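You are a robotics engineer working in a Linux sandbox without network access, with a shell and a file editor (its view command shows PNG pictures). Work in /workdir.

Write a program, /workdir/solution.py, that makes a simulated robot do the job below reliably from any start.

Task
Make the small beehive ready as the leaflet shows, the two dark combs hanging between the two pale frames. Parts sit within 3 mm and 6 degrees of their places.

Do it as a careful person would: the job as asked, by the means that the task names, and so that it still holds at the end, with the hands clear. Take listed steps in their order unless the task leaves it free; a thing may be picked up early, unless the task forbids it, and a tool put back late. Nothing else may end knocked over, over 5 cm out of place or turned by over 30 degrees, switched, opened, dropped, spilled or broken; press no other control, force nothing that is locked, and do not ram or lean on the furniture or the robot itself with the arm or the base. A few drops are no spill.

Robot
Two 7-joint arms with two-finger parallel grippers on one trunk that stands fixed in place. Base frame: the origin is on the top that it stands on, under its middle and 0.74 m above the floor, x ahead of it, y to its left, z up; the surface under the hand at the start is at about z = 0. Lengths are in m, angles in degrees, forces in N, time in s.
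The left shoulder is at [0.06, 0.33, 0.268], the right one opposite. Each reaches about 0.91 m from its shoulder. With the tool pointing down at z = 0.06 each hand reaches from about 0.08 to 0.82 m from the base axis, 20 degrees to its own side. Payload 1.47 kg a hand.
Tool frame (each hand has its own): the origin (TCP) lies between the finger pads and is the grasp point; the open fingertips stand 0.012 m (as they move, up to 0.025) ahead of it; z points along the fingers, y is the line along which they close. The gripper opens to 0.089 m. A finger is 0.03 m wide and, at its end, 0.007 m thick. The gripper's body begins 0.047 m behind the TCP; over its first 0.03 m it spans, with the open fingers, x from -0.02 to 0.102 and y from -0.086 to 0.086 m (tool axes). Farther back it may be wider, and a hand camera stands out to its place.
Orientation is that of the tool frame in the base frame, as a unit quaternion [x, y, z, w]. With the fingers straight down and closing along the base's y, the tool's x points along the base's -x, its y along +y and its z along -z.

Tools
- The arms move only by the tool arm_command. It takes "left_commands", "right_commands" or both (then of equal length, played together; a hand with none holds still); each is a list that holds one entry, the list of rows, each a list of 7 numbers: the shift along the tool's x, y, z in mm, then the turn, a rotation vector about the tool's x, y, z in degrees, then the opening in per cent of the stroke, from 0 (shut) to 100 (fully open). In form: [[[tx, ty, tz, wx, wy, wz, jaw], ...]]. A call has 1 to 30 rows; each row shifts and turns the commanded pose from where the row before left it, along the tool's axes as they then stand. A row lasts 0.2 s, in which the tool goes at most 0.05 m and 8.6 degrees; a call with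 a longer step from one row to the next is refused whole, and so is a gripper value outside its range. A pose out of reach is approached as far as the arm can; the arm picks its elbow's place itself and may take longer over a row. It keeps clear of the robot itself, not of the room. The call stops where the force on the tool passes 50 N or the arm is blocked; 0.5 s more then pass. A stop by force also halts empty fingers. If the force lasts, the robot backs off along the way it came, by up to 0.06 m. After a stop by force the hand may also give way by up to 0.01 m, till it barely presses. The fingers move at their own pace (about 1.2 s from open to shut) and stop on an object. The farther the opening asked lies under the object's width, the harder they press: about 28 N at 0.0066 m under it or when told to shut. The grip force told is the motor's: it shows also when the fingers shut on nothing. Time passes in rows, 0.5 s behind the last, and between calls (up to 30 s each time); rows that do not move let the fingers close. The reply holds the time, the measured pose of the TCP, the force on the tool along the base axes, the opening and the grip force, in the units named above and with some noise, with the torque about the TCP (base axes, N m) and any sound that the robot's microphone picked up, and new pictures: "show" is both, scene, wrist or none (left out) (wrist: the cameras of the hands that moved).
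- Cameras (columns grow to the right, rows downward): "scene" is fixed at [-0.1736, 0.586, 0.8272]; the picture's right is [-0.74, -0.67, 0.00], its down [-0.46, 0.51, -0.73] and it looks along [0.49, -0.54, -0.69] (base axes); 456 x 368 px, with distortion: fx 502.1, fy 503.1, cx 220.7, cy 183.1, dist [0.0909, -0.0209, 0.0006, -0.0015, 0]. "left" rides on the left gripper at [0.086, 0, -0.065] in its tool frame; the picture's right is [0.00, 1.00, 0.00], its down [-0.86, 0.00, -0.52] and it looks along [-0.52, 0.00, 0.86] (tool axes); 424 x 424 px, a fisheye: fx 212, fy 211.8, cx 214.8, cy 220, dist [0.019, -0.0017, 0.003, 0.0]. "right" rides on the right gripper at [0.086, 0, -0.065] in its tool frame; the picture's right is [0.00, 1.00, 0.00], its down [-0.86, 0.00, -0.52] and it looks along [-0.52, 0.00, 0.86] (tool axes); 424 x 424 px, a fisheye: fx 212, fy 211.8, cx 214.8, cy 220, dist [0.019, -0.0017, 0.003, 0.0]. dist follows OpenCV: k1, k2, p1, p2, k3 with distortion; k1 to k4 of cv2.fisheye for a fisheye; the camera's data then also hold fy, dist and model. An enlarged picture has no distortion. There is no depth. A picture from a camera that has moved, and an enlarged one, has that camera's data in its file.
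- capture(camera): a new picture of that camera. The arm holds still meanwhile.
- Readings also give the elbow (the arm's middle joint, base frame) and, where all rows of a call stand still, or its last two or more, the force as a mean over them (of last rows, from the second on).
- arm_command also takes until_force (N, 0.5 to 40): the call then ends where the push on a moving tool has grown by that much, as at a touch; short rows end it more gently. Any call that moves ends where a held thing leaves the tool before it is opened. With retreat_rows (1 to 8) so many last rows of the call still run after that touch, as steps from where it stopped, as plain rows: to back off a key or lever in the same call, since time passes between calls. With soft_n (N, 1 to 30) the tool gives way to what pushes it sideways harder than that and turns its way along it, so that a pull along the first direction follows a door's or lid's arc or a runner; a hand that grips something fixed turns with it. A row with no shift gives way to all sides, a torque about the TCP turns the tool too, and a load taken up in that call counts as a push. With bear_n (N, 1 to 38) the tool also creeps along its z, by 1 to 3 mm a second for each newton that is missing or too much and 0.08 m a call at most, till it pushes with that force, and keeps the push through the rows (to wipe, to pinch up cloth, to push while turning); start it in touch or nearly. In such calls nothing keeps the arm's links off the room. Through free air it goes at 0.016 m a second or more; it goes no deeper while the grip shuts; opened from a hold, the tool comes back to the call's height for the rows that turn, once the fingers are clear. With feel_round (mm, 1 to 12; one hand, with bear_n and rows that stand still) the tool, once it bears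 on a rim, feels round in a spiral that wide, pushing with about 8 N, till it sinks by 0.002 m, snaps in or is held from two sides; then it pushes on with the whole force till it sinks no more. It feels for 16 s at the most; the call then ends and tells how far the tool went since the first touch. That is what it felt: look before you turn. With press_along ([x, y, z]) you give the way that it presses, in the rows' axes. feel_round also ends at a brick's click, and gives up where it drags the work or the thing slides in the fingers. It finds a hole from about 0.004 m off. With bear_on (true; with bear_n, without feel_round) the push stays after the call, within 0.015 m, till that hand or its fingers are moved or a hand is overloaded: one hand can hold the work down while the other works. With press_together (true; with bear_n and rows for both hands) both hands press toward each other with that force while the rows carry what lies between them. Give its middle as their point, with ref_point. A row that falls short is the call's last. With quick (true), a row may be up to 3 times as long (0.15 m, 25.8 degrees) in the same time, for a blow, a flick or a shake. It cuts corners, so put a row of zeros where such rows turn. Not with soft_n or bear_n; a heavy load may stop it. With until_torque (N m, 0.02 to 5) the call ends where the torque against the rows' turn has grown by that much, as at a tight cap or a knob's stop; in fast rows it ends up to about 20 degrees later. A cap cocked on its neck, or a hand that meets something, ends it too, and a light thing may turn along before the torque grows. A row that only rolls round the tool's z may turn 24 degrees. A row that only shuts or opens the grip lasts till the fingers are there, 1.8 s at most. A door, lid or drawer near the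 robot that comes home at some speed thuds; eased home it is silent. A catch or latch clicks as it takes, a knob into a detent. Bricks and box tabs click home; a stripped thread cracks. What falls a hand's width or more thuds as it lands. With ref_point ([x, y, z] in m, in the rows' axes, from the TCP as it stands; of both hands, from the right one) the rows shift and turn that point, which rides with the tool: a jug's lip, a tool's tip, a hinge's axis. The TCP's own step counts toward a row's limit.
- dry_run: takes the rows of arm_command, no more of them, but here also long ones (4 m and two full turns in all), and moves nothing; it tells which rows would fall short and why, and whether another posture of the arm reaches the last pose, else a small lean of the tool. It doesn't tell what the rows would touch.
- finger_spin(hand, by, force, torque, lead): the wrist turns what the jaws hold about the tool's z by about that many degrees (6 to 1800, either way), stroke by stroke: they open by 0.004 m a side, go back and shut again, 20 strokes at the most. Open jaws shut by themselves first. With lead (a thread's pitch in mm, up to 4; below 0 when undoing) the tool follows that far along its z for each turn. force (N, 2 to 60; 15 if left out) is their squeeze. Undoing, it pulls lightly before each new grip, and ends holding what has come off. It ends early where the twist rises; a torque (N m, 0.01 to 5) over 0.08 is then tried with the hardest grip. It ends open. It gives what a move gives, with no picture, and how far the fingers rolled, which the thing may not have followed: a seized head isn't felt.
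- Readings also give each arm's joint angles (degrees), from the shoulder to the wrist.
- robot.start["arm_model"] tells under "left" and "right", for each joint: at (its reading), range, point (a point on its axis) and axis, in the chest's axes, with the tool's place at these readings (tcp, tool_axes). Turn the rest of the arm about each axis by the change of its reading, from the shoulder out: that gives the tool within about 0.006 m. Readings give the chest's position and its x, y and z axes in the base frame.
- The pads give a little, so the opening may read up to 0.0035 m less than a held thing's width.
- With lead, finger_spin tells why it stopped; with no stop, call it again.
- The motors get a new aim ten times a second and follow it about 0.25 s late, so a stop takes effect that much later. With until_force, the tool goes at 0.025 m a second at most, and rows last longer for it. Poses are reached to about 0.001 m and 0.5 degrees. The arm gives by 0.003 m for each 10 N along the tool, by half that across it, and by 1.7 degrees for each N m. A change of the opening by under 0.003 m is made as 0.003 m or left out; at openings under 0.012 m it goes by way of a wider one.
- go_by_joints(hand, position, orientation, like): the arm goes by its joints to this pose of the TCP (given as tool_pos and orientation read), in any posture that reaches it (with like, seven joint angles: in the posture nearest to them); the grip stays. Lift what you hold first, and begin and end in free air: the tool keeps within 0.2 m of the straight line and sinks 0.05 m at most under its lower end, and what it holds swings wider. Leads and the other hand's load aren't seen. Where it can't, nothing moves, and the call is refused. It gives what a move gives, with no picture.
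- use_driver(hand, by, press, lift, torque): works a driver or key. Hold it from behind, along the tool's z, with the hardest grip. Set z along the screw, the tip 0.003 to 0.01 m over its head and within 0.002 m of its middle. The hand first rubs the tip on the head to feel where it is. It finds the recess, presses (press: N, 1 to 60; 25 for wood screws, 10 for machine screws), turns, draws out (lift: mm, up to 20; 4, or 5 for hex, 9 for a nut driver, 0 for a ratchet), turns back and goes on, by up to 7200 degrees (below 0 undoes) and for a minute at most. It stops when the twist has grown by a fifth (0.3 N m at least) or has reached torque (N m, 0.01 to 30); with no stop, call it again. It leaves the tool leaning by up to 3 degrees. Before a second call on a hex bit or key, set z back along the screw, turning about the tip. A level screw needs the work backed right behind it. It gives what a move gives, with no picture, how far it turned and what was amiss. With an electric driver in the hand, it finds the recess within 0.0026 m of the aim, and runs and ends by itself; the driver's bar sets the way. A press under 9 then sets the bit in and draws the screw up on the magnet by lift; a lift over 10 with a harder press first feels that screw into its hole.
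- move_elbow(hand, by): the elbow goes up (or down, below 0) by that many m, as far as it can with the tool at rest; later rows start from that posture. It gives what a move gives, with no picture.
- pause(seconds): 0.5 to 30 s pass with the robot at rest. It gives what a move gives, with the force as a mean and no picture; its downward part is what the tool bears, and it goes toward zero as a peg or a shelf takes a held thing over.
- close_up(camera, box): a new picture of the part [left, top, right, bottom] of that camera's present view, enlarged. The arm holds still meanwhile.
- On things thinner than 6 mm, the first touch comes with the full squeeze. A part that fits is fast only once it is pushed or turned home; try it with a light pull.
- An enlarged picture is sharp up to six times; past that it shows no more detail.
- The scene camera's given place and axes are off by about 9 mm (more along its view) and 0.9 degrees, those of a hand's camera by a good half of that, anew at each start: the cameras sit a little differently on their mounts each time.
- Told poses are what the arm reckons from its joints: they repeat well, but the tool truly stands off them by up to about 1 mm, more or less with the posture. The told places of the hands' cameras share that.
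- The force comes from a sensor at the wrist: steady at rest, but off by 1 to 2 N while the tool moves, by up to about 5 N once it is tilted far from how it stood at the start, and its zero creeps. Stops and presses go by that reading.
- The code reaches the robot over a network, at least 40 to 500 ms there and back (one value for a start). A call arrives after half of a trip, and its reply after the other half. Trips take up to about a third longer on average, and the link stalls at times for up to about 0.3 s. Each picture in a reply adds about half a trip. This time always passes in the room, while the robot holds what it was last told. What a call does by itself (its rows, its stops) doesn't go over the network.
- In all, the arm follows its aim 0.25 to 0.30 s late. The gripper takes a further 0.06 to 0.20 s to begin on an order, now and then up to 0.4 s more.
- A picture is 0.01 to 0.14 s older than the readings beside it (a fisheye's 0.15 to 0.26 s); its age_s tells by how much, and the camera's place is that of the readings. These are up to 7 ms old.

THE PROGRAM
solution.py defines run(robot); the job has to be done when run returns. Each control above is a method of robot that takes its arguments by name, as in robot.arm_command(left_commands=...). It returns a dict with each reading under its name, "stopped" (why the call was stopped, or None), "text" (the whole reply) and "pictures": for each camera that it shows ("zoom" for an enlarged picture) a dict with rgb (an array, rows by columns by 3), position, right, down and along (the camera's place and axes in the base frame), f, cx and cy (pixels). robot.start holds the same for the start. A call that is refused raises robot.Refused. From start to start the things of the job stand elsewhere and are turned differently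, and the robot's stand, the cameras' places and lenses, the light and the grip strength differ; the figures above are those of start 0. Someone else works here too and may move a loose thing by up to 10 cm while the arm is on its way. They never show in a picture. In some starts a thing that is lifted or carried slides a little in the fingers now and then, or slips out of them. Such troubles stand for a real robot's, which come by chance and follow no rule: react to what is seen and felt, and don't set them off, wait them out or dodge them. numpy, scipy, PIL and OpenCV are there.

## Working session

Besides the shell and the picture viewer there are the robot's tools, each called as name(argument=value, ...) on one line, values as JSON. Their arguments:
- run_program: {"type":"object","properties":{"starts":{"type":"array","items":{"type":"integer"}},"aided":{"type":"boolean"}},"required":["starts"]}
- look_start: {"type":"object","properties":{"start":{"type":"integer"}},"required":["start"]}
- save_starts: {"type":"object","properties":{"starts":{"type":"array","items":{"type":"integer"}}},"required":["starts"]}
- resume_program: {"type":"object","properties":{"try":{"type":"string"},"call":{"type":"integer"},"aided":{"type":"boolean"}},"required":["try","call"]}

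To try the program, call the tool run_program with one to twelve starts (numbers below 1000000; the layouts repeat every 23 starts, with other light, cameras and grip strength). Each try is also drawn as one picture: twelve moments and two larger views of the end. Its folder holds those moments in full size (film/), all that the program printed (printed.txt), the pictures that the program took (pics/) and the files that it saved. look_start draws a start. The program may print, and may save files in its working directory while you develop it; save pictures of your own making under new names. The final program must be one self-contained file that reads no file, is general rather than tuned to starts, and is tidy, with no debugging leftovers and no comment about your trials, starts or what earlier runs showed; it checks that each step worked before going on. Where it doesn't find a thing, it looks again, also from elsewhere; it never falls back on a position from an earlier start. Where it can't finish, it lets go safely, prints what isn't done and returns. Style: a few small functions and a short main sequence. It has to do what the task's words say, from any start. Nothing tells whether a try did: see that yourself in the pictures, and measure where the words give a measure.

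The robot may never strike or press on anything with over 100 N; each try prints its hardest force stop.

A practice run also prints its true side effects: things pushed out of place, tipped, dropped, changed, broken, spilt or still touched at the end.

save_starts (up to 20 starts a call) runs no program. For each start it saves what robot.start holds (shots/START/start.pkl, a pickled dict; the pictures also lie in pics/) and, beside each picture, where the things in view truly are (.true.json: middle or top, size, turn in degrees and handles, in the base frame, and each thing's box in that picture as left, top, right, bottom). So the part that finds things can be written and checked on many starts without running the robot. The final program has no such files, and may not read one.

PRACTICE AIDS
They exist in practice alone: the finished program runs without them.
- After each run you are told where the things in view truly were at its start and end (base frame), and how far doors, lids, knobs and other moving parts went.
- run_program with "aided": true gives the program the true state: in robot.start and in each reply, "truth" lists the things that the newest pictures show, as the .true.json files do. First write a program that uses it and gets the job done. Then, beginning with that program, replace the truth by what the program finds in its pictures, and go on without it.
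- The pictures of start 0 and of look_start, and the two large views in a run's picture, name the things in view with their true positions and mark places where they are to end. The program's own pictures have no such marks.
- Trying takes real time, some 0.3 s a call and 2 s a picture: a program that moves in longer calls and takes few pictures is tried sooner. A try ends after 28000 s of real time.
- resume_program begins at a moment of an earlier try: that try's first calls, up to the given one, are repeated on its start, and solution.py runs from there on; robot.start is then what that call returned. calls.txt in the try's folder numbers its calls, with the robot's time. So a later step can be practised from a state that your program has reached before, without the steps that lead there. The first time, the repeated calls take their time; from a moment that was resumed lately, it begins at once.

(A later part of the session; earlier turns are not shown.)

```bash
cd /workdir; cat src/c_vision.py
```

```text
# ---------------------------------------------------------------- seeing

# Red, green and blue as multiples of the table's, and how much the tint may differ from that.
COLOURS = {
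    "green": ((0.62, 0.85, 0.83), (0.45, 0.11, 0.10)),
    "yellow": ((1.37, 1.23, 0.58), (0.35, 0.12, 0.22)),
    "comb": ((1.37, 0.81, 0.62), (0.30, 0.13, 0.10)),
    "red": ((1.04, 0.51, 0.49), (0.30, 0.18, 0.10)),
    "pale": ((1.45, 1.40, 1.19), (0.17, 0.08, 0.06)),
    "cork": ((1.07, 0.93, 0.72), (0.22, 0.06, 0.07)),
    "metal": ((0.92, 0.99, 1.10), (0.30, 0.05, 0.05)),
    "shade": ((0.41, 0.42, 0.43), (0.30, 0.06, 0.07)),
    "paper": ((1.20, 1.23, 1.30), (0.30, 0.04, 0.04)),
}
CELL = 3
GRID = np.stack(np.meshgrid(np.arange(-90, 800, CELL), np.arange(-960, 880, CELL), [0],
                            indexing="ij"), -1)[:, :, 0]


def sample(image, pixels):
    return cv2.remap(image, pixels.astype(np.float32), None, cv2.INTER_LINEAR,
                     borderMode=cv2.BORDER_REPLICATE)


def strength_of(slope):
    return np.clip(slope / 0.05 - 0.25, 0, 1)


class Camera:
    """What is learnt of a hand camera: how it truly sits, and how it sees the table."""

    def __init__(self):
        self.mount, self.table = np.eye(4), None

    def tint(self, rgb):
        """Brightness, red over green and green over blue, as logarithms against the table."""
        logs = np.log((np.minimum(rgb, 255) / self.table + 0.1) / 1.1)
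        return np.float32(logs @ [[1 / 3, 1, 0], [1 / 3, -1, 1], [1 / 3, 0, -1]])


class View:
    """One picture, with the hand as it then stood."""

    def __init__(self, picture, camera, hand):
        self.rgb, self.camera, self.hand = picture["rgb"], camera, hand
        axes = np.transpose([picture[k] for k in ("right", "down", "along")])
        self.told = pose(np.multiply(picture["position"], 1000), Rotation.from_matrix(axes).as_matrix())
        self.fisheye = picture["dist"] if picture.get("model") == "fisheye" else None
        self.focal = np.array([picture["f"], picture.get("fy", picture["f"])])
        self.centre = np.array([picture["cx"], picture["cy"]]) - 0.5

    @property
    def T(self):
        return self.told @ self.camera.mount

    def carried(self, hand):
        """The picture as if taken where the hand is now, to measure what the hand holds."""
        self.told, self.hand = hand.T @ inv(self.hand.T) @ self.told, hand
        return self

    @cached_property
    def tint(self):
        return self.camera.tint(cv2.GaussianBlur(np.float32(self.rgb), (0, 0), 0.7))

    @cached_property
    def ridges(self):
        """The strength of the picture's edges, for each of eight directions."""
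        down, right = np.gradient(self.tint * np.float32((1, 1.5, 1.5)), axis=(0, 1))
        pixels, layers = np.indices(self.rgb.shape[:2])[::-1].transpose(1, 2, 0), []
        for angle in np.arange(8) * np.pi / 8:
            way = np.float32([np.cos(angle), np.sin(angle)])
            slope, other = (norm(right * a + down * b, axis=2) for a, b in (way, way[::-1] * (-1, 1)))
            peak = (slope > sample(slope, pixels - way)) & (slope >= sample(slope, pixels + way))
            layers.append(strength_of(slope) * (peak & (other < 0.6 * slope)))
        return np.dstack(layers)

    def likeness(self, colours):
        """How much each pixel looks like one of the colours named."""
        apart = [(self.tint - self.camera.tint(self.camera.table * ratio)) / spread
                 for ratio, spread in map(COLOURS.get, colours.split())]
        return np.float32(np.exp(-0.5 * np.square(apart).sum(-1).min(0)))

    def project(self, points):
        local = apply(inv(self.T), points)
        flat, depth = local[..., :2], local[..., 2:]
        if self.fisheye is None:
            return self.centre + self.focal * flat / np.maximum(depth, 1)
        off = norm(flat, axis=-1, keepdims=True) + 1e-9
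        angle = np.arctan2(off, depth)
        bent = angle * np.polyval([*self.fisheye[::-1], 1], angle ** 2)
        return self.centre + self.focal * flat * bent / off

    def inside(self, pixels):
        middle = (np.array(self.rgb.shape[1::-1]) - 1) / 2
        inside = (abs(pixels - middle) < middle - 3).all(-1)
        if self.fisheye is not None:
            inside &= norm(pixels - self.centre, axis=-1) < 1.09 * self.focal[0]
        return inside

    def uncovered(self, things):
        """A mask of the pixels that show neither the hand nor one of these things."""
        mask = np.ones(self.rgb.shape[:2], np.float32)
        for thing in (self.hand, *things):
            for outline, heights, _, _, T in thing.shape.solids:
                if thing.shape is not HOLDER or heights[1] > 12:
                    ring = np.linspace(outline, np.roll(outline, 1, 0), 4).reshape(-1, 2)
                    points = apply(thing.T @ T, [(*p, z) for p in ring for z in heights])
                    pixels = self.project(points).clip(-2000, 2000).round().astype(np.int32)
                    cv2.fillConvexPoly(mask, cv2.convexHull(pixels), 0)
        return mask


def table_colour(views):
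    """The commonest colour in the middle of the work place."""
    points = GRID[50:210:3, 200:440:3]
    pixels = np.concatenate([sample(v.rgb, at)[v.inside(at)] for v in views
                             for at in [v.project(points)]]) + 1.0
    colour = np.median(pixels, axis=0)
    for _ in range(5):
        logs = np.log(pixels / colour)
        apart = abs(logs - 0.8 * logs.mean(1, keepdims=True)).sum(1)
        colour = np.median(pixels[apart < np.median(apart)], axis=0)
    return colour


def colour_map(views, masks, colour, z):
    """How much each place at this height looks like the colour, over all views."""
    points = GRID + (0, 0, z)
    total, weights = 0, 0.1
    for view, mask in zip(views, masks):
        pixels, rays = view.project(points), view.T[:3, 3] - points
        weight = view.inside(pixels) * sample(mask, pixels) * (rays[..., 2] / norm(rays, axis=-1)) ** 6
        total = total + weight * sample(view.likeness(colour), pixels)
        weights = weights + weight
    return np.float32(total / weights)


def stencil(outlines, yaw, size):
    """A filter that answers to a colour inside the outlines and none of it just round them."""
    image = np.zeros((2 * size + 1,) * 2, np.uint8)
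    for outline in outlines:
        cells = outline @ turn("z", yaw)[:2, :2].T / CELL + size
        cv2.fillConvexPoly(image, np.int32(cells[:, ::-1] * 16), 1, shift=4)
    ring = cv2.dilate(image, np.ones((7, 7), np.uint8)) - image
    return np.float32(image / image.sum() - ring / ring.sum())


def suggest(shape, views, known, yaws):
    """The likeliest poses of a shape on the table, by its colour patches, each with its score."""
    masks = [view.uncovered(known) for view in views]
    maps = [colour_map(views, masks, *patch) for patch in shape.patches]
    size = int(shape.radius * 1.2 / CELL) + 5
    found, best = [], []
    for yaw in yaws:
        score = sum(cv2.filter2D(image, -1, stencil(outlines, yaw, size), borderType=cv2.BORDER_CONSTANT)
                    for image, outlines in zip(maps, shape.patches.values())) / len(maps)
        peaks = np.argwhere((score == cv2.dilate(score, np.ones((9, 9)))) & (score > 0.08))
        found += [(score[i, j], GRID[i, j], yaw) for i, j in peaks]
    for score, place, yaw in sorted(found, key=lambda f: -f[0]):
        if len(best) == 6 or best and score < best[0][0] / 2:
            break
        if all(norm(place - other) > 20 or abs(wrap(yaw - turned, shape.period)) > 45 for _, other, turned in best):
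            best.append((score, place, yaw))
    return [(score, shift(*place) @ turn("z", yaw) @ rest) for score, place, yaw in best for rest in shape.rests]


class Trace:
    """A thing's edge points that a view should show, and the picture's edges across them."""

    def __init__(self, thing, view, others):
        self.thing, self.view, shape = thing, view, thing.shape
        eye = view.T[:3, 3]
        seen = shape.facing(apply(inv(thing.T), eye))
        seen = seen[view.inside(view.project(apply(thing.T, shape.points[seen])))]
        outside = apply(thing.T, shape.points + 0.3 * (shape.left + shape.right))
        for cover in (thing, view.hand, *others):
            seen = seen[~cover.hides(eye, outside[seen])]
        self.points = shape.points[seen]
        self.pixels = view.project(apply(thing.T, self.points))
        along = view.project(apply(thing.T, self.points + shape.ways[seen])) - self.pixels
        self.along = along / (norm(along, axis=1, keepdims=True) + 1e-9)
        self.across = self.along[:, ::-1] * (-1, 1)

    def offsets(self):
        """How far across its edge each point has come since the trace was made."""
        now = self.view.project(apply(self.thing.T, self.points))
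        return ((now - self.pixels) * self.across).sum(1)

    def support(self, poses, weights, blur):
        """For each pose, the weight of the points that then lie near an edge of their direction."""
        used = np.flatnonzero(weights)
        kinds = np.rint(np.arctan2(*self.across[used].T[::-1]) * 8 / np.pi).astype(int) % 8
        soft = np.minimum(cv2.GaussianBlur(self.view.ridges, (0, 0), blur) * 2.5 * blur, 1)
        pixels = self.view.project(self.points[used] @ poses[:, :3, :3].swapaxes(1, 2) + poses[:, None, :3, 3])
        columns, rows = np.rint(pixels).astype(int).clip(0, np.array(soft.shape[1::-1]) - 1).transpose(2, 0, 1)
        return soft[rows, columns, kinds] @ weights[used]

    def edges(self, reach):
        """Strength and place of the edges along each point's normal, by half pixels."""
        steps = np.arange(-2 * reach - 2, 2 * reach + 3) / 2
        line = self.pixels[:, None] + self.across[:, None] * steps[:, None]
        tint = sum(sample(self.view.tint, line + k * self.along[:, None]) for k in (-1.5, 0, 1.5)) / 3
        slope = norm((tint[:, 2:] - tint[:, :-2]) * (1, 1.5, 1.5), axis=2)
        before, here, after = slope[:, :-2], slope[:, 1:-1], slope[:, 2:]
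        strength = strength_of(here) * ((here > before) & (here >= after))
        return strength, steps[2:-2] + (before - after) / np.minimum(before - 2 * here + after, -1e-6) / 4


def traces(thing, views, others):
    return [trace for view in views for trace in [Trace(thing, view, others)] if len(trace.points)]


def linearise(place, state, marks):
    """How the marks' offsets change with each entry of the state."""
    columns = []
    for nudge in np.eye(len(state)) * 0.01:
        place(state + nudge)
        columns.append(np.concatenate([mark.offsets() for mark in marks]) / 0.01)
    place(state)
    return np.array(columns)


def importance(slopes):
    """Weights that sum to one and favour the points which alone fix some part of the pose."""
    leverage = (slopes * np.linalg.solve(slopes @ slopes.T + 30 * np.eye(len(slopes)), slopes)).sum(0)
    return (leverage / leverage.sum() + 1 / len(leverage)) / 2


def search(marks, slopes, moves, effort):
    """The state, within about two units each way, that puts the most points on edges."""
    random = np.random.default_rng(0)
    weights = importance(slopes)
    picks = np.bincount(np.searchsorted(np.cumsum(weights), np.arange(0.002, 1, 0.005)), minlength=len(weights))
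    picks = np.split(picks, np.cumsum([len(mark.points) for mark in marks]))
    size = np.percentile(norm(slopes, axis=0), 90)
    states = np.zeros((1, 6))
    for scale, count in ((2.3, 60 * effort), (0.5, effort), (0.2, effort), (0.07, effort)):
        steps = random.uniform(-scale, scale, (count, len(states), 6))
        steps[0] = 0
        states = (states + steps).reshape(-1, 6)
        poses = moves(states)
        score = sum(mark.support(poses, pick, max(1, size * min(scale, 0.6) / 3)) for mark, pick in zip(marks, picks))
        states = states[np.argsort(0.004 * (states ** 2).sum(1) - score / 200)[:25]]
    return states[0]


def settle(marks, slopes, state, reach, firmness):
    """The step that draws the points to their nearest edges, and the share that then lies on one."""
    strength, places = (np.concatenate(a) for a in zip(*[mark.edges(reach) for mark in marks]))
    best = np.argmax(strength * np.exp(-(places / reach) ** 2), axis=1)
    strength, places = (a[np.arange(len(a)), best] for a in (strength, places))
    step = np.zeros(len(state))
    for _ in range(6):
        weights = strength / (1 + ((step @ slopes - places) / (reach / 4)) ** 2)
        step = np.linalg.solve(slopes * weights @ slopes.T + firmness * np.eye(len(state)),
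                               slopes * weights @ places - firmness * state)
    return step, strength * np.exp(-(step @ slopes - places) ** 2) @ importance(slopes)


def fit(thing, views, spread, others=(), axes=None, effort=60, camera=None):
    """Fit the thing's pose, and a camera's mount if given, to the views. The pose may be off by
    spread along and about axes (upright ones through its middle); with no effort to search, by a
    fifth of that. Gives the share of edges met, or nan if too few are in view."""
    start, axes = thing.T, shift(*thing.middle) if axes is None else axes
    mount = camera and camera.mount
    others = [other for other in others if other is not thing]

    def moves(states):
        return axes @ twist(states[..., :6] * spread) @ inv(axes) @ start

    def place(state):
        thing.T = moves(state)
        if camera:
            camera.mount = mount @ twist(state[6:] * (15, 15, 15, 2.5, 2.5, 2.5))

    state, share = np.zeros(12 if camera else 6), 0
    for reach in [0] * (effort > 0) + [3, 2, 2]:
        marks = traces(thing, views, others)
        if sum(len(mark.points) for mark in marks) < 25:
            return np.nan
        slopes = linearise(place, state, marks)
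        if reach:
            step, share = settle(marks, slopes, state, reach, 1 if effort else 25)
        else:
            step = search(marks, slopes, moves, effort)
        state = state + step
        place(state)
    return share


def nearest(views, thing):
    return sorted(views, key=lambda view: norm((view.T - thing.T)[:2, 3]))[:4]


def find(thing, views, known, yaws=None):
    """Look for a thing in views from above. Gives the share of its edges met."""
    step = 5 if thing.shape.radius > 100 else 18
    best = 0, 0, None
    for score, thing.T in suggest(thing.shape, views, known, yaws or range(0, thing.shape.period, step)):
        share = fit(thing, nearest(views, thing), (5, 5, 3, 0, 0, 0.6 * step), known, effort=20)
        if score * share ** 2 > best[0]:
            best = score * share ** 2, share, thing.T
    _, share, thing.T = best
    return share


def calibrate(camera, hive, close, wide):
    """Learn how a camera sits, so that its close and wide views of the hive agree."""
    start, corners = shift(z=-hive.T[2, 3]) @ hive.T, hive.shape.points[::50]
    seen = []
    for view in close:
        hive.T = start
        fit(hive, [view], (6, 6, 4, 0.4, 0.4, 1), effort=200)
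        seen.append(inv(view.T) @ hive.T)

    def misses(state):
        camera.mount, hive.T = twist(state[:6]), start @ shift(*state[6:8]) @ turn("z", state[8])
        apart = [apply(view.T @ T, corners) - apply(hive.T, corners) for view, T in zip(close, seen)]
        return np.r_[np.ravel(apart), state[:6] * (0.3, 0.3, 0.3, 4, 4, 4)]

    misses(least_squares(misses, np.zeros(9)).x)
    return fit(hive, close + wide, (10, 10, 0, 0, 0, 2.5), effort=0, camera=camera)
```

```bash
cd /workdir; cat src/d_arm.py
```

```text
# ---------------------------------------------------------------- moving

class Trouble(Exception):
    """A step did not work as planned."""


class Slid(Trouble):
    """The load has moved in the fingers."""


class Chain:
    """An arm's joints: where they put the tool, and which angles reach a pose."""

    def __init__(self, model, chest, side):
        self.side, self.start, self.limits = side, np.radians(model["at"]), np.radians(model["range"])
        self.points = 1000 * np.add(model["point"], chest)
        self.axes = model["axis"] / norm(model["axis"], axis=1)[:, None]
        self.tool = pose(1000 * np.add(model["tcp"], chest),
                         Rotation.from_matrix(np.transpose(model["tool_axes"])).as_matrix())
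        self.shoulder = self.points[0]
        self.neighbour = Thing("other arm", RESTING_ARM, shift(*self.shoulder * (1, -1, 0)))

    def forward(self, angles):
        """The tool's pose, and a point on each joint's axis with its direction."""
        turns = Rotation.from_rotvec(self.axes * (angles - self.start)[:, None]).as_matrix()
        R, origin, points, axes = np.eye(3), np.zeros(3), [], []
        for part, point, axis in zip(turns, self.points, self.axes):
            points.append(R @ point + origin)
            axes.append(R @ axis)
            R = R @ part
            origin = points[-1] - R @ point
        return pose(origin, R) @ self.tool, np.array(points), np.array(axes)

    def stages(self, start, end):
        """Angles on the way to end, between which the tool goes nearly straight."""
        path = np.array([self.forward(angles)[0][:3, 3] for angles in np.linspace(start, end, 7)])
        if (norm(path - np.linspace(path[0], path[-1], 7), axis=1).max() < 120
                and path[:, 2].min() > path[[0, -1], 2].min() - 30):
            return [end]
        return self.stages(start, (start + end) / 2) + self.stages((start + end) / 2, end)

    def seeds(self, goal):
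        """Rough postures for a pose: elbow up, and near the shoulder also with the wrist turned over."""
        wrist = apply(goal, (0, 0, -250)) - self.shoulder
        bearing, yaw = np.arctan2(wrist[1], wrist[0]), np.arctan2(-goal[0, 1], goal[1, 1])
        turned = self.side * np.array([bearing, 0, 0, 0, 0, 0, bearing - yaw + np.pi])
        over = [(s, -0.3, -s, 2.8, 2.5 * s, -0.5, -2.5 * s) for s in SIDES if norm(wrist[:2]) < 230]
        return wrap(turned + [(0, 0, 0, 2.1, 0, 1, 0), *over], 2 * np.pi)

    def solve(self, goal, angles):
        """Angles near these that reach the pose, well within the joints' ranges; else None."""
        weights = np.array([1, 1, 1, 1, 0.2, 1, 1] if angles[5] < 0 else [1, 1, 0.2, 1, 1, 1, 1])
        for _ in range(25):
            T, points, axes = self.forward(angles)
            miss = np.r_[(goal - T)[:3, 3] / 300,
                         Rotation.from_matrix(goal[:3, :3] @ T[:3, :3].T).as_rotvec()]
            if abs(miss).max() < 0.002:
                spare = np.minimum(angles - self.limits[:, 0], self.limits[:, 1] - angles)
                return angles if spare.min() > 0.08 and angles[3] > 0.6 else None
            slopes = np.r_[np.cross(axes, T[:3, 3] - points).T / 300, axes.T] * weights
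            step = weights * (slopes.T @ np.linalg.solve(slopes @ slopes.T + 1e-3 * np.eye(6), miss))
            angles = angles + step * min(1, 0.5 / abs(step).max())
        return None


class Arm:
    """One arm with its camera. Its pose is that of its tool."""

    def __init__(self, robot, name, side):
        self.robot, self.name, self.side = robot, name, side
        self.chain = Chain(robot.start["arm_model"][name], robot.start["chest position"], -side)
        self.camera, self.opening, self.load, self.grasp = Camera(), 89, None, None
        self.note(robot.start)
        self.first = View(robot.start["pictures"][name], self.camera, self.hand[0])

    def note(self, reply):
        position, orientation, gap, angles = (reply[f"{self.name}_{reading}"] for reading in (
            "tool_pos", "orientation", "finger_gap", "joint angles"))
        self.T = pose(np.multiply(position, 1000), Rotation.from_quat(orientation).as_matrix())
        self.gap, self.angles = 1000 * gap, np.radians(angles)
        self.hand = hand_at(self.T, self.gap)

    def call(self, control, **arguments):
        try:
            reply = getattr(self.robot, control)(**arguments)
        except self.robot.Refused as refusal:
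            raise Trouble(f"the {self.name} arm refused to move: {refusal}") from refusal
        self.note(reply)
        if self.load and self.gap < self.grasp.width / 2:
            raise Trouble("it slipped out of the fingers")
        return reply

    def play(self, rows, **options):
        """Play rows of shifts and turns. Tells whether nothing stopped them."""
        rows = [[*map(float, row), min(100, self.opening / 0.889)] for row in rows]
        return not any(self.call("arm_command", **{self.name + "_commands": [rows[i:i + 30]]}, **options)["stopped"]
                       for i in range(0, len(rows), 30))

    def move(self, goal, step=20, **options):
        """Go straight to a pose, so many mm a row. Tells whether nothing stopped the arm."""
        way = between(self.T, goal)
        count = 1 + int(max(norm(way[:3]) / step, norm(way[3:]) / 5))
        way /= count
        return self.play([[*way[:3] @ twist(way * i)[:3, :3], *way[3:]] for i in range(count)], **options)

    def slide(self, way, step=20, **options):
        return self.move(shift(*way) @ self.T, step, **options)

    def align(self, goal, point=(0, 0, 20)):
        """Come to a pose in free air, and bring this point of the tool to its place exactly.
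        The motors take whole millimetres and half degrees."""
        free = self.move(goal)
        for _ in range(3):
            miss = between(self.T, goal)
            if free and abs(miss[3:]).max() > 0.35:
                free = self.move(self.T @ twist(miss * (0, 0, 0, 0.6, 0.6, 0.6)))
        for _ in range(2):
            miss = apply(goal, point) - apply(self.T, point)
            if free and abs(miss[:2]).max() > 0.6:
                free = self.slide(miss.round())
        if not free or norm(between(self.T, goal)) > 4:
            raise Trouble(f"the {self.name} arm did not reach its place")

    def jump(self, angles):
        for stage in self.chain.stages(self.angles, angles):
            T = self.chain.forward(stage)[0]
            if self.call("go_by_joints", hand=self.name, position=(T[:3, 3] / 1000).tolist(),
                         orientation=Rotation.from_matrix(T[:3, :3]).as_quat().tolist(),
                         like=np.degrees(stage).tolist())["stopped"]:
                raise Trouble(f"the {self.name} arm met something")

    def feel(self):
        """Press down lightly and feel round for a hole."""
        self.play(np.zeros((2, 6)), bear_n=6, feel_round=6, press_along=(-self.T[2, :3]).tolist())

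    def grip(self, opening):
        self.opening = opening
        self.play([np.zeros(6)])

    def look(self, points=None):
        """A picture taken at rest; enlarged round the points, if given."""
        self.call("pause", seconds=0.5)
        if points is None:
            picture = self.robot.capture(camera=self.name)["pictures"][self.name]
        else:
            pixels = self.first.project(apply(self.first.hand.T @ inv(self.T), points))
            low, high = pixels.min(0).clip(50, 374), pixels.max(0).clip(50, 374)
            half = max(35, (high - low).max() / 2 + 20)
            corners = np.r_[(low + high) / 2 - half, (low + high) / 2 + half].clip(0, 424)
            picture = self.robot.close_up(camera=self.name, box=corners.astype(int).tolist())["pictures"]["zoom"]
        return View(picture, self.camera, self.hand[0])
```

```bash
cd /workdir; cat src/e_plan.py
```

```text
# ---------------------------------------------------------------- planning

CARRY = 155     # whatever travels keeps above this height
HIGH = np.radians([-25, 0, 105, 0, 100])    # the middle joints in a high posture, tool down


def down(yaw, lean=0):
    """The tool pointing down; a positive lean puts its camera on the upper side."""
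    return turn("z", yaw) @ turn("y", 180 + lean)


class Grasp:
    """The tool's pose on a part, given by where the middle of the fingertips lies."""

    def __init__(self, tips, width, cost=0, margin=6):
        self.T, self.width, self.cost = tips @ shift(z=-fingertip(width)), width, cost
        self.gap = max(14, round(width + margin))


def grasps(top, width, depth, yaws, leans, aside=0, margin=8, cost=0, T=np.eye(4)):
    """Grasps from above whose lowest corner reaches that deep under the point top."""
    return [Grasp(T @ shift(*top) @ shift(z=(15 - aside) * abs(np.sin(np.radians(lean))) - depth)
                  @ down(yaw, lean) @ shift(x=aside * np.sign(lean)), width, cost + max(lean, -1.5 * lean), margin)
            for yaw in yaws for lean in sorted({*leans, *np.negative(leans)})]


def room(mover, things):
    """The least distance from a thing to the table and to other things."""
    points = mover.points
    least = points[:, 2].min()
    for thing in things:
        near = points[thing.distance_to_box(points) < 30]
        if len(near):
            theirs = thing.points[mover.distance_to_box(thing.points) < 30]
            least = min(least, thing.distance(near).min(), mover.distance(theirs).min(initial=30))
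    return least


def hand_at(T, gap):
    return Thing("fingers", fingers_shape(round(gap)), T), Thing("wrist", WRIST, T)


def lowest(*things):
    return min(thing.points[:, 2].min() for thing in things)


def backed(T, gap):
    """The pose drawn back along the tool till the hand is over everything."""
    return T @ shift(z=-max(60, (CARRY - lowest(*hand_at(T, gap))) / -T[2, 2]))


def lifted(T, grasp, shape):
    """The pose raised till the hand and its load are over everything."""
    load = Thing("load", shape, T @ inv(grasp))
    return shift(z=max(25, CARRY - lowest(load, *hand_at(T, 20)))) @ T


def posture(chain, poses):
    """The easiest (effort, last angles) with which the arm passes through these poses."""
    best = np.inf, None
    for angles in chain.seeds(poses[0]):
        least = worst = 25 * (angles[5] < 0)
        for T in poses:
            angles = chain.solve(T, angles) if worst < best[0] else None
            if angles is None:
                break
            elbow, roll = np.degrees(angles[[3, 6]])
            worst = max(worst, least + max(elbow - 160, 60 - elbow, 0) + max(abs(roll) - 140, 0) / 3)
        else:
            best = min(best, (worst, angles), key=lambda way: way[0])
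    return best


def strain(chain, poses, gap, things):
    """How awkward it is to pass through these poses; infinite where the arm can't."""
    effort, angles = posture(chain, poses)
    if angles is None:
        return np.inf
    fingers, wrist = (min(room(part, [*things, chain.neighbour]) for part in parts)
                      for parts in zip(*[hand_at(T, gap) for T in poses]))
    if fingers < -1 or wrist < 4:
        return np.inf
    return effort + 3 * max(0, 8 - fingers) + 1.5 * max(0, 30 - wrist)


def approach(shape, T, grasp):
    """The tool's poses round a part at T: gripping, near, with the part lifted, and drawn back."""
    tool = T @ grasp.T
    return tool, tool @ shift(z=-50), lifted(tool, grasp.T, shape), backed(tool, grasp.gap)


def station(chain, shape, T, grasp, things):
    """The strain of taking up or setting down a part at T."""
    if (T @ grasp.T)[2, 2] > -0.25:
        return np.inf
    return strain(chain, approach(shape, T, grasp), grasp.gap, things)


def offers(arm, shape, T, choices, things, failed=()):
    """The (strain, grasp) with which the arm can take a part at T, easiest first."""
    costs = [grasp.cost + 40 * failed.count((arm, grasp)) + station(arm.chain, shape, T, grasp, things)
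             for grasp in choices]
    return [(costs[i], choices[i]) for i in np.argsort(costs) if costs[i] < np.inf]


def choose(arms, shape, start, choices, goals, things, failed=()):
    """The easiest (strain, arm, grasp, goal) to bring a part from start to one of the goals."""
    best = np.inf, None, None, None
    for grasp, arm in product(sorted(choices, key=lambda g: g.cost), arms):
        cost = grasp.cost + 40 * failed.count((arm, grasp))
        if cost < best[0]:
            cost += station(arm.chain, shape, start, grasp, things)
        for goal in goals if cost < best[0] else ():
            total = cost + station(arm.chain, shape, goal, grasp, things)
            if total < best[0]:
                best = total, arm, grasp, goal
    return best


def free_spots(shape, rest, things):
    """Poses on the bare table for a part that lies as rest says, those between the arms first."""
    places = sorted(product(range(220, 521, 30), range(-420, 421, 30), [0]),
                    key=lambda place: norm(np.subtract(place, (380, 0, 0))))
    gaps = np.min([thing.distance_to_box(places) for thing in things], axis=0)
    return [shift(*place) @ turn("z", yaw) @ rest
            for place in np.array(places)[gaps > shape.radius + 20][:24:3] for yaw in range(0, 360, 90)]


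def clear(arm, start, end, things):
    """Whether the hand and its load keep high and free while the joints go from start to end."""
    for angles in np.linspace(start, end, 3 + int(abs(end - start).max() / 0.1))[1:-1]:
        T = arm.chain.forward(angles)[0]
        movers = [*hand_at(T, arm.gap)] + ([Thing("load", arm.load.shape, T @ arm.load.local)] if arm.load else [])
        if (lowest(*movers) < CARRY - 15 or min(room(mover, things) for mover in movers) < 12
                or room(movers[1], [arm.chain.neighbour]) < 0):
            return False
    return True


def route(arm, poses, things):
    """Joint angles that lead to the last pose, in a posture that suits them all."""
    end = posture(arm.chain, poses)[1]
    if end is None:
        raise Trouble(f"the {arm.name} arm can't reach there")
    ends = arm.angles, end
    raised = [arm.chain.solve(shift(z=90) @ arm.chain.forward(angles)[0], angles) for angles in ends]
    high = [np.r_[angles[0], HIGH, angles[6]] for angles in ends]
    for stops in ([], raised[:1], raised[1:], raised, high[:1], high[1:], high,
                  [raised[0], *high], [*high, raised[1]], [raised[0], *high, raised[1]]):
        if all(angles is not None for angles in stops) and all(
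                clear(arm, a, b, things) for a, b in zip([arm.angles, *stops], [*stops, end])):
            return [*stops, end]
    raise Trouble(f"the {arm.name} arm has no free way")


ALL_ROUND = range(0, 360, 30)
GRASPS = {
    EXCLUDER: grasps((0, 0, 98), 5, 24, (90, 270), (0, 12, 24)),
    TROUGH: grasps((0, 0, 97), 4.8, 24, (0, 180), (0, 12, 24)),
    FLOAT: grasps((0, 0, 90), 12, 20, (0, 90, 180, 270), (0, 12, 24), aside=5),
    COMB: grasps((0, 0, 88), 20, 16, (90, 270), (0, 10), margin=4),
    FOUNDATION: grasps((0, 0, 88), 18, 13, (90, 270), (0, 10), margin=4),
    CROWN: grasps((17.5, 0, 23), 16, 13, (90, 270), (0, 12, 24)),
    BUNG: grasps((0, 0, 20), 36, 12.5, ALL_ROUND, (0, 12, 24, 32), aside=7),
    CAGE: grasps((0, 0, 54), 24, 14, ALL_ROUND, (0, 12, 24, 32), aside=7),
    ROOF: grasps((0, 0, 57), 19, 17, (0, 180), (0, 12, 24)),
    SLIDE: [Grasp(shift(0, -21, 44) @ turn("x", lean) @ down(yaw), 14, abs(lean - 10) + (yaw == 270) * 40)
            for lean in (0, 10, 20, 30) for yaw in (90, 270)],
}
SIDE_EDGES = [grasp for y in (-8, -18)
              for grasp in grasps((0, y, 15), 50, 12, (90, 270), (0, 12, 24, 36), margin=10, T=inv(ON_KNOB))]
# Good enough to lay the slide elsewhere: askew, by its ends, or with the very fingertips.
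MAKESHIFTS = [*[grasp for skew in (-30, -15, 15, 30) for grasp in grasps(
                  (0, -6, 15), 50, 14, (90 + skew, 270 + skew), (0, 6, 12),
                  margin=9 + 0.7 * abs(skew), cost=2 * abs(skew), T=inv(ON_KNOB))],
              *grasps((0, 0, 15), 62.6, 15, (0, 180), (0, 12, 24), aside=7, margin=10, cost=50, T=inv(ON_KNOB)),
              *grasps((0, -8, 17), 50, 4, (90, 270), (0,), margin=10, cost=80, T=inv(ON_LEDGE))]


def meeting(giver, edges, taker, knob, things):
    """The easiest (strain, pose of the slide) at which one hand can take it from the other."""
    up, across = (way / norm(way) for way in (-(edges.T + knob.T)[:3, 2], giver.side * (knob.T - edges.T)[:3, 2]))
    upright = pose(axes=[np.cross(across, up), across, up]) @ shift(0, 9, -48)
    best = np.inf, None
    for x, yaw, tilt in product((380, 320), (0, -30, 30), (0, -20, 20)):
        T = shift(x, 0, 270) @ turn("z", yaw) @ turn("x", tilt) @ upright
        cost = 0
        for arm, own, other in ((giver, edges, knob), (taker, knob, edges)):
            if cost < best[0]:
                cost += strain(arm.chain, (T @ own.T, T @ own.T @ shift(z=-80)), own.gap,
                               [*things, *hand_at(T @ other.T, other.width)])
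        if cost < best[0]:
            best = cost, T
    return best


def choose_handover(arms, start, goal, things, failed=()):
    """The easiest (strain, giver, its grasp, taker, its grasp, meeting) to turn the slide upright."""
    best = np.inf, None, None, None, None, None
    for giver, taker in permutations(arms):
        for (first, edges), (second, knob) in product(
                offers(giver, SLIDE, start, SIDE_EDGES, things, failed)[:8],
                offers(taker, SLIDE, goal, GRASPS[SLIDE], things, failed)[:3]):
            if first + second + 15 < best[0]:
                cost, T = meeting(giver, edges, taker, knob, things)
                if first + second + cost < best[0]:
                    best = first + second + cost, giver, edges, taker, knob, T
    return best
```

```bash
cd /workdir; cat src/f_job.py
```

```text
# ---------------------------------------------------------------- the job

REST = 150, 800
LOOKOUTS = np.array([(150, 620), (330, 580), (380, 320), (400, 50), (160, 80)])
NUDGES = sorted([(0, 0, -0.5), (0, 0, 0.5), *[(x, y, 0) for x, y in product(range(-2, 3), repeat=2) if x * x + y * y < 5]],
                key=lambda nudge: norm(np.multiply(nudge, (1, 1, 2.2))))
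SEEN = 0.4      # a thing is there if this share of its edges is met


class Part(Thing):
    """A thing with its place on a base. From the height entry down to it the way is narrow,
    and within slack of it nothing else can hold the part up."""

    def __init__(self, name, shape, base, place, entry, slack):
        super().__init__(name, shape)
        self.base, self.entry, self.slack, self.tried, self.origin = base, entry, slack, [], None
        self.fall = 7 * (shape in (COMB, FOUNDATION))     # fingers on a frame may have no room lower down
        self.places = [shift(*place) @ turn("z", yaw) for yaw in range(0, 360, max(30, shape.period))]


class Bench:
    """The two arms and all that stands on the table."""

    def __init__(self, robot):
        self.arms = Arm(robot, "left", 1), Arm(robot, "right", -1)
        self.detours = cycle([(0, 0), (40, 50), (20, -50)])
        self.hive = hive = Thing("hive", HIVE)
        self.holder, self.leaflet = Thing("frame holder", HOLDER), Thing("leaflet", LEAFLET)
        self.cage_stand = Thing("cage stand", CAGE_STAND)
        self.excluder = Part("queen excluder", EXCLUDER, hive, (48, 0, 12.5), 89, 10)
        self.trough = Part("feeder trough", TROUGH, hive, (81.5, 0, 12.5), 98, 10)
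        self.floats = [Part("float", FLOAT, self.trough, (0, 25 * s, 3), 68, 10) for s in SIDES]
        self.frames = [Part("comb" if shape is COMB else "pale frame", shape, hive, (x, 0, 22.5), 12, 3.2)
                       for shape, x in zip((FOUNDATION, COMB, COMB, FOUNDATION), FRAME_PLACES)]
        self.slide = Part("entrance slide", SLIDE, hive, (-40, -68.8, 11.5), 38, 10)
        self.crown = Part("crown board", CROWN, hive, (0, 0, 112), 8, 3.5)
        self.bung = Part("feed bung", BUNG, self.crown, (81.6, 0, 2.5), 6, 2.8)
        self.cage = Part("queen cage", CAGE, self.crown, (-30.8, 0, -30), 38, 10)
        self.roof = Part("roof", ROOF, hive, (0, 0, 106), 15, 7)
        self.parts = [self.excluder, self.trough, *self.floats, *self.frames, self.slide,
                      self.crown, self.bung, self.cage, self.roof]
        self.things = [Thing("stand", STAND, np.eye(4)), hive, self.holder, self.leaflet, self.cage_stand, *self.parts]
        self.excluder.local, self.excluder.carrier = shift(-67.5, 0, 12), self.holder
        for frame, x in zip(self.frames, HOLDER_PLACES):
            frame.local, frame.carrier = shift(x, 0, 18), self.holder

    def others(self, *left_out):
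        return [thing for thing in self.things if thing.known and thing not in left_out]

    def partner(self, arm):
        return self.arms[arm is self.arms[0]]

    def travel(self, arm, *poses):
        for angles in route(arm, poses, [*self.others(arm.load), *self.partner(arm).hand]):
            arm.jump(angles)

    def look_out(self, arm, x, y):
        goal = shift(x, y * arm.side, 400) @ down(180)
        if norm(between(arm.T, goal)) > 5:
            self.travel(arm, goal)

    def park(self, arm):
        self.look_out(arm, *REST)

    def survey(self):
        """Views of the whole table, from other places than the time before."""
        views, detour = [], next(self.detours)
        for arm in self.arms:
            self.park(self.partner(arm))
            for place in LOOKOUTS + detour:
                self.look_out(arm, *place)
                views.append(arm.look())
            arm.camera.table = table_colour(views[-len(LOOKOUTS):])
            self.park(arm)
        return views

    def calibrate(self, arm, views):
        """Learn how the camera sits, from views of the hive taken from three sides."""
        self.park(self.partner(arm))
        bearing = np.degrees(np.arctan2(*(self.hive.middle - arm.chain.shoulder)[1::-1]))
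        close = []
        for yaw, height in ((80, 270), (180, 210), (280, 270)):
            goal = shift(*self.hive.middle[:2], height) @ down(bearing + yaw) @ shift(x=-20)
            if strain(arm.chain, [goal], arm.gap, self.others()) < np.inf:
                with suppress(Trouble):
                    self.travel(arm, goal)
                    close.append(arm.look(self.hive.points))
        calibrate(arm.camera, self.hive, close, [view for view in views if view.camera is arm.camera])

    def find_all(self):
        for arm in self.arms:
            arm.move(shift(z=max(0, 400 - arm.T[2, 3])) @ arm.T, 40)
        for _ in range(3):
            views = self.survey()
            if find(self.hive, views, self.others(self.hive)) > SEEN - 0.1:
                break
        else:
            raise Trouble("the hive is not to be seen")
        find(self.leaflet, views, self.others(), range(-116, -63, 4))
        for arm in self.arms[::-1]:
            self.calibrate(arm, views)
        self.locate(views)
        if not all(part.known for part in self.parts):
            self.locate(self.survey())

    def confirm(self, thing, views):
        """Forget the place of a thing that is not there any more."""
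        if thing.known and not self.follow(thing, nearest(views, thing), (4, 4, 1, 0, 0, 4))[0] > SEEN:
            thing.local = None

    def seek(self, thing, views):
        if not thing.known and not find(thing, views, self.others()) > SEEN:
            thing.local = None

    def seek_frames(self, views):
        """Find the holder by the frames that it still has, and tell the combs by their colour."""
        frames = [frame for frame in self.frames if frame.carrier is self.holder]
        if not frames:
            return
        places = [frame.local[0, 3] for frame in frames]
        stocked = Thing("stocked holder", stocked_holder(places, self.excluder.carrier is self.holder), self.holder.T)
        self.holder.T = None
        self.confirm(stocked, views)
        self.seek(stocked, views)
        if not stocked.known:
            return
        self.holder.T = shift(z=-stocked.T[2, 3]) @ stocked.T

        def darkness(x):
            bar = apply(stocked.T, [[(x, y, 106) for y in range(-40, 41, 10)]])
            return sum((sample(view.likeness("comb") - view.likeness("pale"), at) * view.inside(at)).sum()
                       for view in views for at in [view.project(bar)])

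        for frame, x in zip(sorted(frames, key=lambda frame: frame.shape is COMB), sorted(places, key=darkness)):
            frame.local = shift(x, 0, 18)

    def locate(self, views):
        """Make sure of each loose thing, and search for those that are not where they were."""
        loose = [thing for thing in (self.roof, self.crown, self.trough, self.slide, self.cage, *self.floats,
                                     self.bung, self.cage_stand) if thing.carrier is None]
        for thing in (self.hive, *loose):
            self.confirm(thing, views)
        self.seek(self.hive, views)
        self.seek_frames(views)
        for thing in loose:
            self.seek(thing, views)

    def measure(self, thing, views, spread, axes=None, effort=100):
        hands = [part for arm in self.arms if arm.camera is not views[-1].camera for part in arm.hand]
        return fit(thing, views, spread, [*self.others(), *hands], axes, effort)

    def follow(self, thing, views, spread, axes=None, margin=0.06):
        """Correct a known pose; a far one counts only if it fits clearly better.
        Gives the share of edges met, and how far the thing has moved."""
        start, points = thing.T, thing.points
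        best, T = SEEN - 0.1, start
        for width, effort, handicap in ((np.minimum(spread, 0.6), 25, 0), (spread, 100, margin)):
            thing.T = start
            self.measure(thing, views, width, axes, effort)
            share = self.measure(thing, views, spread, axes, 0)
            if share - handicap > best:
                best, T = share, thing.T
        thing.T = T
        return np.nan if np.isnan(share) else best, norm(thing.points - points, axis=1).max()

    def take(self, arm, part, grasp):
        """Come over the part, look twice on the way to it, and grip it."""
        height, tilt = (3, 3) if part.shape is SLIDE else (0.5, 0.3) if part.carrier is self.holder else (2, 0.3)
        spread = 4, 4, height, tilt, tilt, 4
        part.tried.append((arm, grasp))
        arm.grip(grasp.gap)
        if part.carrier in self.arms:
            self.travel(arm, part.T @ grasp.T, part.T @ grasp.T @ shift(z=-80))
        else:
            self.travel(arm, *approach(part.shape, part.T, grasp))
        views = [arm.look(part.points)]
        if self.measure(part, views, spread) < SEEN:
            raise Trouble("it is not where it was")
        arm.move(part.T @ grasp.T @ shift(z=-40))
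        views.append(arm.look(part.points))
        share, moved = self.follow(part, views[1:], spread)
        if share < SEEN:
            raise Trouble("it is not where it was")
        if moved < 3:
            self.measure(part, views, spread, effort=0)
        arm.align(part.T @ grasp.T @ shift(z=-24))
        if not arm.slide((part.T @ grasp.T - arm.T)[:3, 3].round(), 3, until_force=4):
            raise Trouble("the fingers met something")
        arm.grip(0)
        if not grasp.width - 4.5 < arm.gap < grasp.gap - 2.5:
            raise Trouble("the grip missed")
        if part.carrier in (None, self.holder):
            part.origin = part.T
        part.rest_on(arm)
        arm.load, arm.grasp = part, grasp
        part.local = twist(between(np.eye(4), part.local @ grasp.T) * (1, 0, 1, 0, 1, 0)) @ inv(grasp.T)

    def pick(self, arm, part, grasp):
        if arm is None:
            raise Trouble("no arm can reach it")
        self.park(self.partner(arm))
        self.take(arm, part, grasp)
        self.lift(arm)

    def lift(self, arm):
        height = (lifted(arm.T, inv(arm.load.local), arm.load.shape) - arm.T)[2, 3]
        if not (arm.slide((0, 0, 24), 4) and arm.slide((0, 0, height - 24), 12)):
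            raise Trouble("it did not come up")

    def let_go(self, arm):
        arm.load = None
        arm.grip(arm.grasp.gap)
        arm.move(arm.T @ shift(z=-24), 6)
        arm.move(backed(arm.T, arm.gap))

    def set_down(self, arm, T):
        """Lower the load until it rests, at about this pose, and let go."""
        part = arm.load
        tool = T @ inv(part.local)
        self.travel(arm, tool, backed(tool, arm.grasp.gap), lifted(tool, inv(part.local), part.shape))
        if arm.slide((0, 0, (tool - arm.T)[2, 3] + 20), 5, until_force=4):
            arm.slide((0, 0, -28), 1, until_force=2.5)
        part.rest_on(None)
        self.let_go(arm)

    def slippage(self, arm, views, margin):
        """Measure the load in the fingers. Gives how far it has moved there."""
        part = arm.load
        y, z = arm.T[:3, 1], part.T[:3, 2]
        axes = pose(apply(arm.T, (0, 0, 15)), Rotation.from_matrix(np.c_[np.cross(y, z), y, z]).as_matrix())
        return self.follow(part, views, (3, 0.6, 4.5, 0.4, 4, 5 if part.shape is FLOAT else 0.4), axes, margin)[1]

    def watch_hive(self, view):
        if self.follow(self.hive, [view], (4, 4, 0.5, 0, 0, 2))[0] < SEEN - 0.05:
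            raise Trouble("the hive is not where it was")

    def sight(self, arm, place):
        """Look at the load and at its place, and correct the base's pose."""
        part = arm.load
        view = arm.look(np.r_[part.points, apply(part.base.T @ place, part.shape.points)])
        self.follow(part.base, [view], (2, 2, 0.5, 0, 0, 0.7), margin=0.1)
        return view

    def put(self, arm):
        """Bring the load over its place, see how it sits in the fingers, and ease it home."""
        part = arm.load
        place = min(part.places, key=lambda place: station(
            arm.chain, part.shape, shift(z=part.fall) @ part.base.T @ place, arm.grasp, self.others(part)))
        lead = 0, 0, 78 * (part in self.frames)
        off_wall = -7 * (part.shape is SLIDE)

        def above(z, x=0, y=0, yaw=0):
            return part.base.T @ shift(x, y, z) @ place @ turn("z", yaw) @ inv(part.local)

        def height():
            return (apply(part.T, lead) - apply(part.base.T @ place, lead))[2]

        def lower(z, step, force):
            return height() < z + 0.5 or arm.slide((0, 0, z - height()), step, until_force=force)

        self.travel(arm, above(part.fall), backed(above(part.fall), arm.grasp.gap),
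                    shift(10, 10, 12) @ lifted(above(0, y=off_wall), inv(part.local), part.shape))
        wide = arm.look(np.r_[part.points, self.hive.points])
        self.watch_hive(wide)
        arm.slide((-10, -10, -12))
        self.slippage(arm, [wide.carried(arm.hand[0]), self.sight(arm, place)], 0.04)
        arm.align(above(height(), y=off_wall), apply(part.local, lead))
        if not lower(part.entry + 8, 5, 5):
            raise Trouble("it met something")
        stop = next((z for z in range(part.fall, 0, -1)
                     if room(hand_at(above(z - 1), arm.grasp.gap)[0], self.others(part)) < 0.5), -10)
        for x, y, yaw in NUDGES:
            if self.slippage(arm, [self.sight(arm, place)], 0.13) > 4:
                raise Slid("it slid in the fingers")
            arm.align(above(part.entry + 4, x, y, yaw), apply(part.local, lead))
            if lower(max(4, stop, part.entry - 14), 1.5, 3) and lower(max(4, stop), 5, 5) and lower(stop, 1, 3):
                break
            if part.shape.period == ROUND and height() > part.slack:
                arm.feel()
            if height() < part.slack:
                break
            arm.slide((0, 0, max(2, part.entry + 4 - height())), 5)
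        else:
            raise Trouble("it would not go in")
        part.T = shift(z=-height()) @ part.T
        part.rest_on(part.base)
        self.let_go(arm)

    def check(self, arm, part):
        """See that a part sits in its place."""
        view = arm.look(np.r_[part.points, self.hive.points])
        if part is not self.roof:
            self.watch_hive(view)
        share, moved = self.follow(part, [view], (3, 3, 3, 2, 2, 2), margin=0.15)
        if share < SEEN - 0.05 or moved > 5:
            raise Trouble("it does not sit right")

    def relay(self, part):
        """Lay the slide where either hand can take it."""
        things = self.others(part)
        spots = [T for T in free_spots(SLIDE, ON_KNOB, things)
                 if all(offers(arm, SLIDE, T, SIDE_EDGES[:7], things) for arm in self.arms)]
        _, arm, grasp, spot = choose(self.arms, SLIDE, part.T, SIDE_EDGES + MAKESHIFTS, spots, things, part.tried)
        self.pick(arm, part, grasp)
        self.set_down(arm, spot)
        self.locate(self.survey())

    def hand_over(self, part, goal):
        """Take the lying slide by its edges, and then by its knob with the other hand."""
        for _ in range(2):
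            _, giver, edges, taker, knob, T = choose_handover(self.arms, part.T, goal, self.others(part), part.tried)
            if giver:
                break
            self.relay(part)
        self.pick(giver, part, edges)
        self.travel(giver, T @ edges.T @ shift(z=-80), T @ edges.T)
        self.take(taker, part, knob)
        self.let_go(giver)
        self.park(giver)

    def fetch(self, part):
        """Get the part into a hand that can put it in its place."""
        if not (part.known and part.base.known):
            raise Trouble("it is not to be seen")
        goals = [shift(z=part.fall) @ part.base.T @ place for place in part.places]
        if part is self.slide and part.T[2, 2] < 0.8:
            return self.hand_over(part, goals[0])
        _, arm, grasp, _ = choose(self.arms, part.shape, part.T, GRASPS[part.shape], goals, self.others(part), part.tried)
        self.pick(arm, part, grasp)

    def draw_back(self):
        """Raise the hands over everything, each with its load if it still has one."""
        for arm in sorted(self.arms, key=lambda arm: arm.load is not None):
            part, arm.load = arm.load, None
            if part and arm.gap > max(2, arm.grasp.width - 4.5):
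                arm.load = part
                self.lift(arm)
            elif part or arm.T[2, 3] < 350:
                if part:
                    part.rest_on(None)
                arm.grip(max(arm.opening, arm.gap + 6))
                arm.move(backed(arm.T, arm.gap), 10)

    def put_aside(self, arm):
        """Set the load down where it came from, or else on the bare table."""
        shape, things = arm.load.shape, self.others(arm.load)
        for T in (arm.load.origin, *free_spots(shape, shape.rests[0], things), *free_spots(shape, np.eye(4), things)):
            if station(arm.chain, shape, T, arm.grasp, things) < np.inf:
                return self.set_down(arm, T)
        raise Trouble("there is no room to set it down")

    def recover(self, trouble):
        """Get ready for a new attempt."""
        self.draw_back()
        for arm in self.arms:
            if arm.load and arm.grasp not in GRASPS[arm.load.shape]:
                self.put_aside(arm)
        if not isinstance(trouble, Slid):
            self.locate(self.survey())

    def install(self, part):
        last = None
        for _ in range(6):
            try:
                if last:
                    self.recover(last)
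                if part.carrier not in self.arms:
                    self.fetch(part)
                arm = part.carrier
                self.put(arm)
                return self.check(arm, part)
            except Trouble as trouble:
                print(f"{part.name}: {trouble}")
                last = trouble
        raise last

    def finish(self):
        """Let go of everything and take the hands away."""
        with suppress(Trouble):
            self.draw_back()
        for arm in sorted(self.arms, key=lambda arm: arm.load is None):
            with suppress(Trouble):
                if arm.load:
                    self.put_aside(arm)
                self.park(arm)


def run(robot):
    bench = Bench(robot)
    waiting = list(bench.parts)
    try:
        bench.find_all()
        while waiting:
            bench.install(waiting[0])
            waiting.pop(0)
    except Trouble as trouble:
        print(f"Stopped: {trouble}. Not done:", ", ".join(part.name for part in waiting))
    bench.finish()
```

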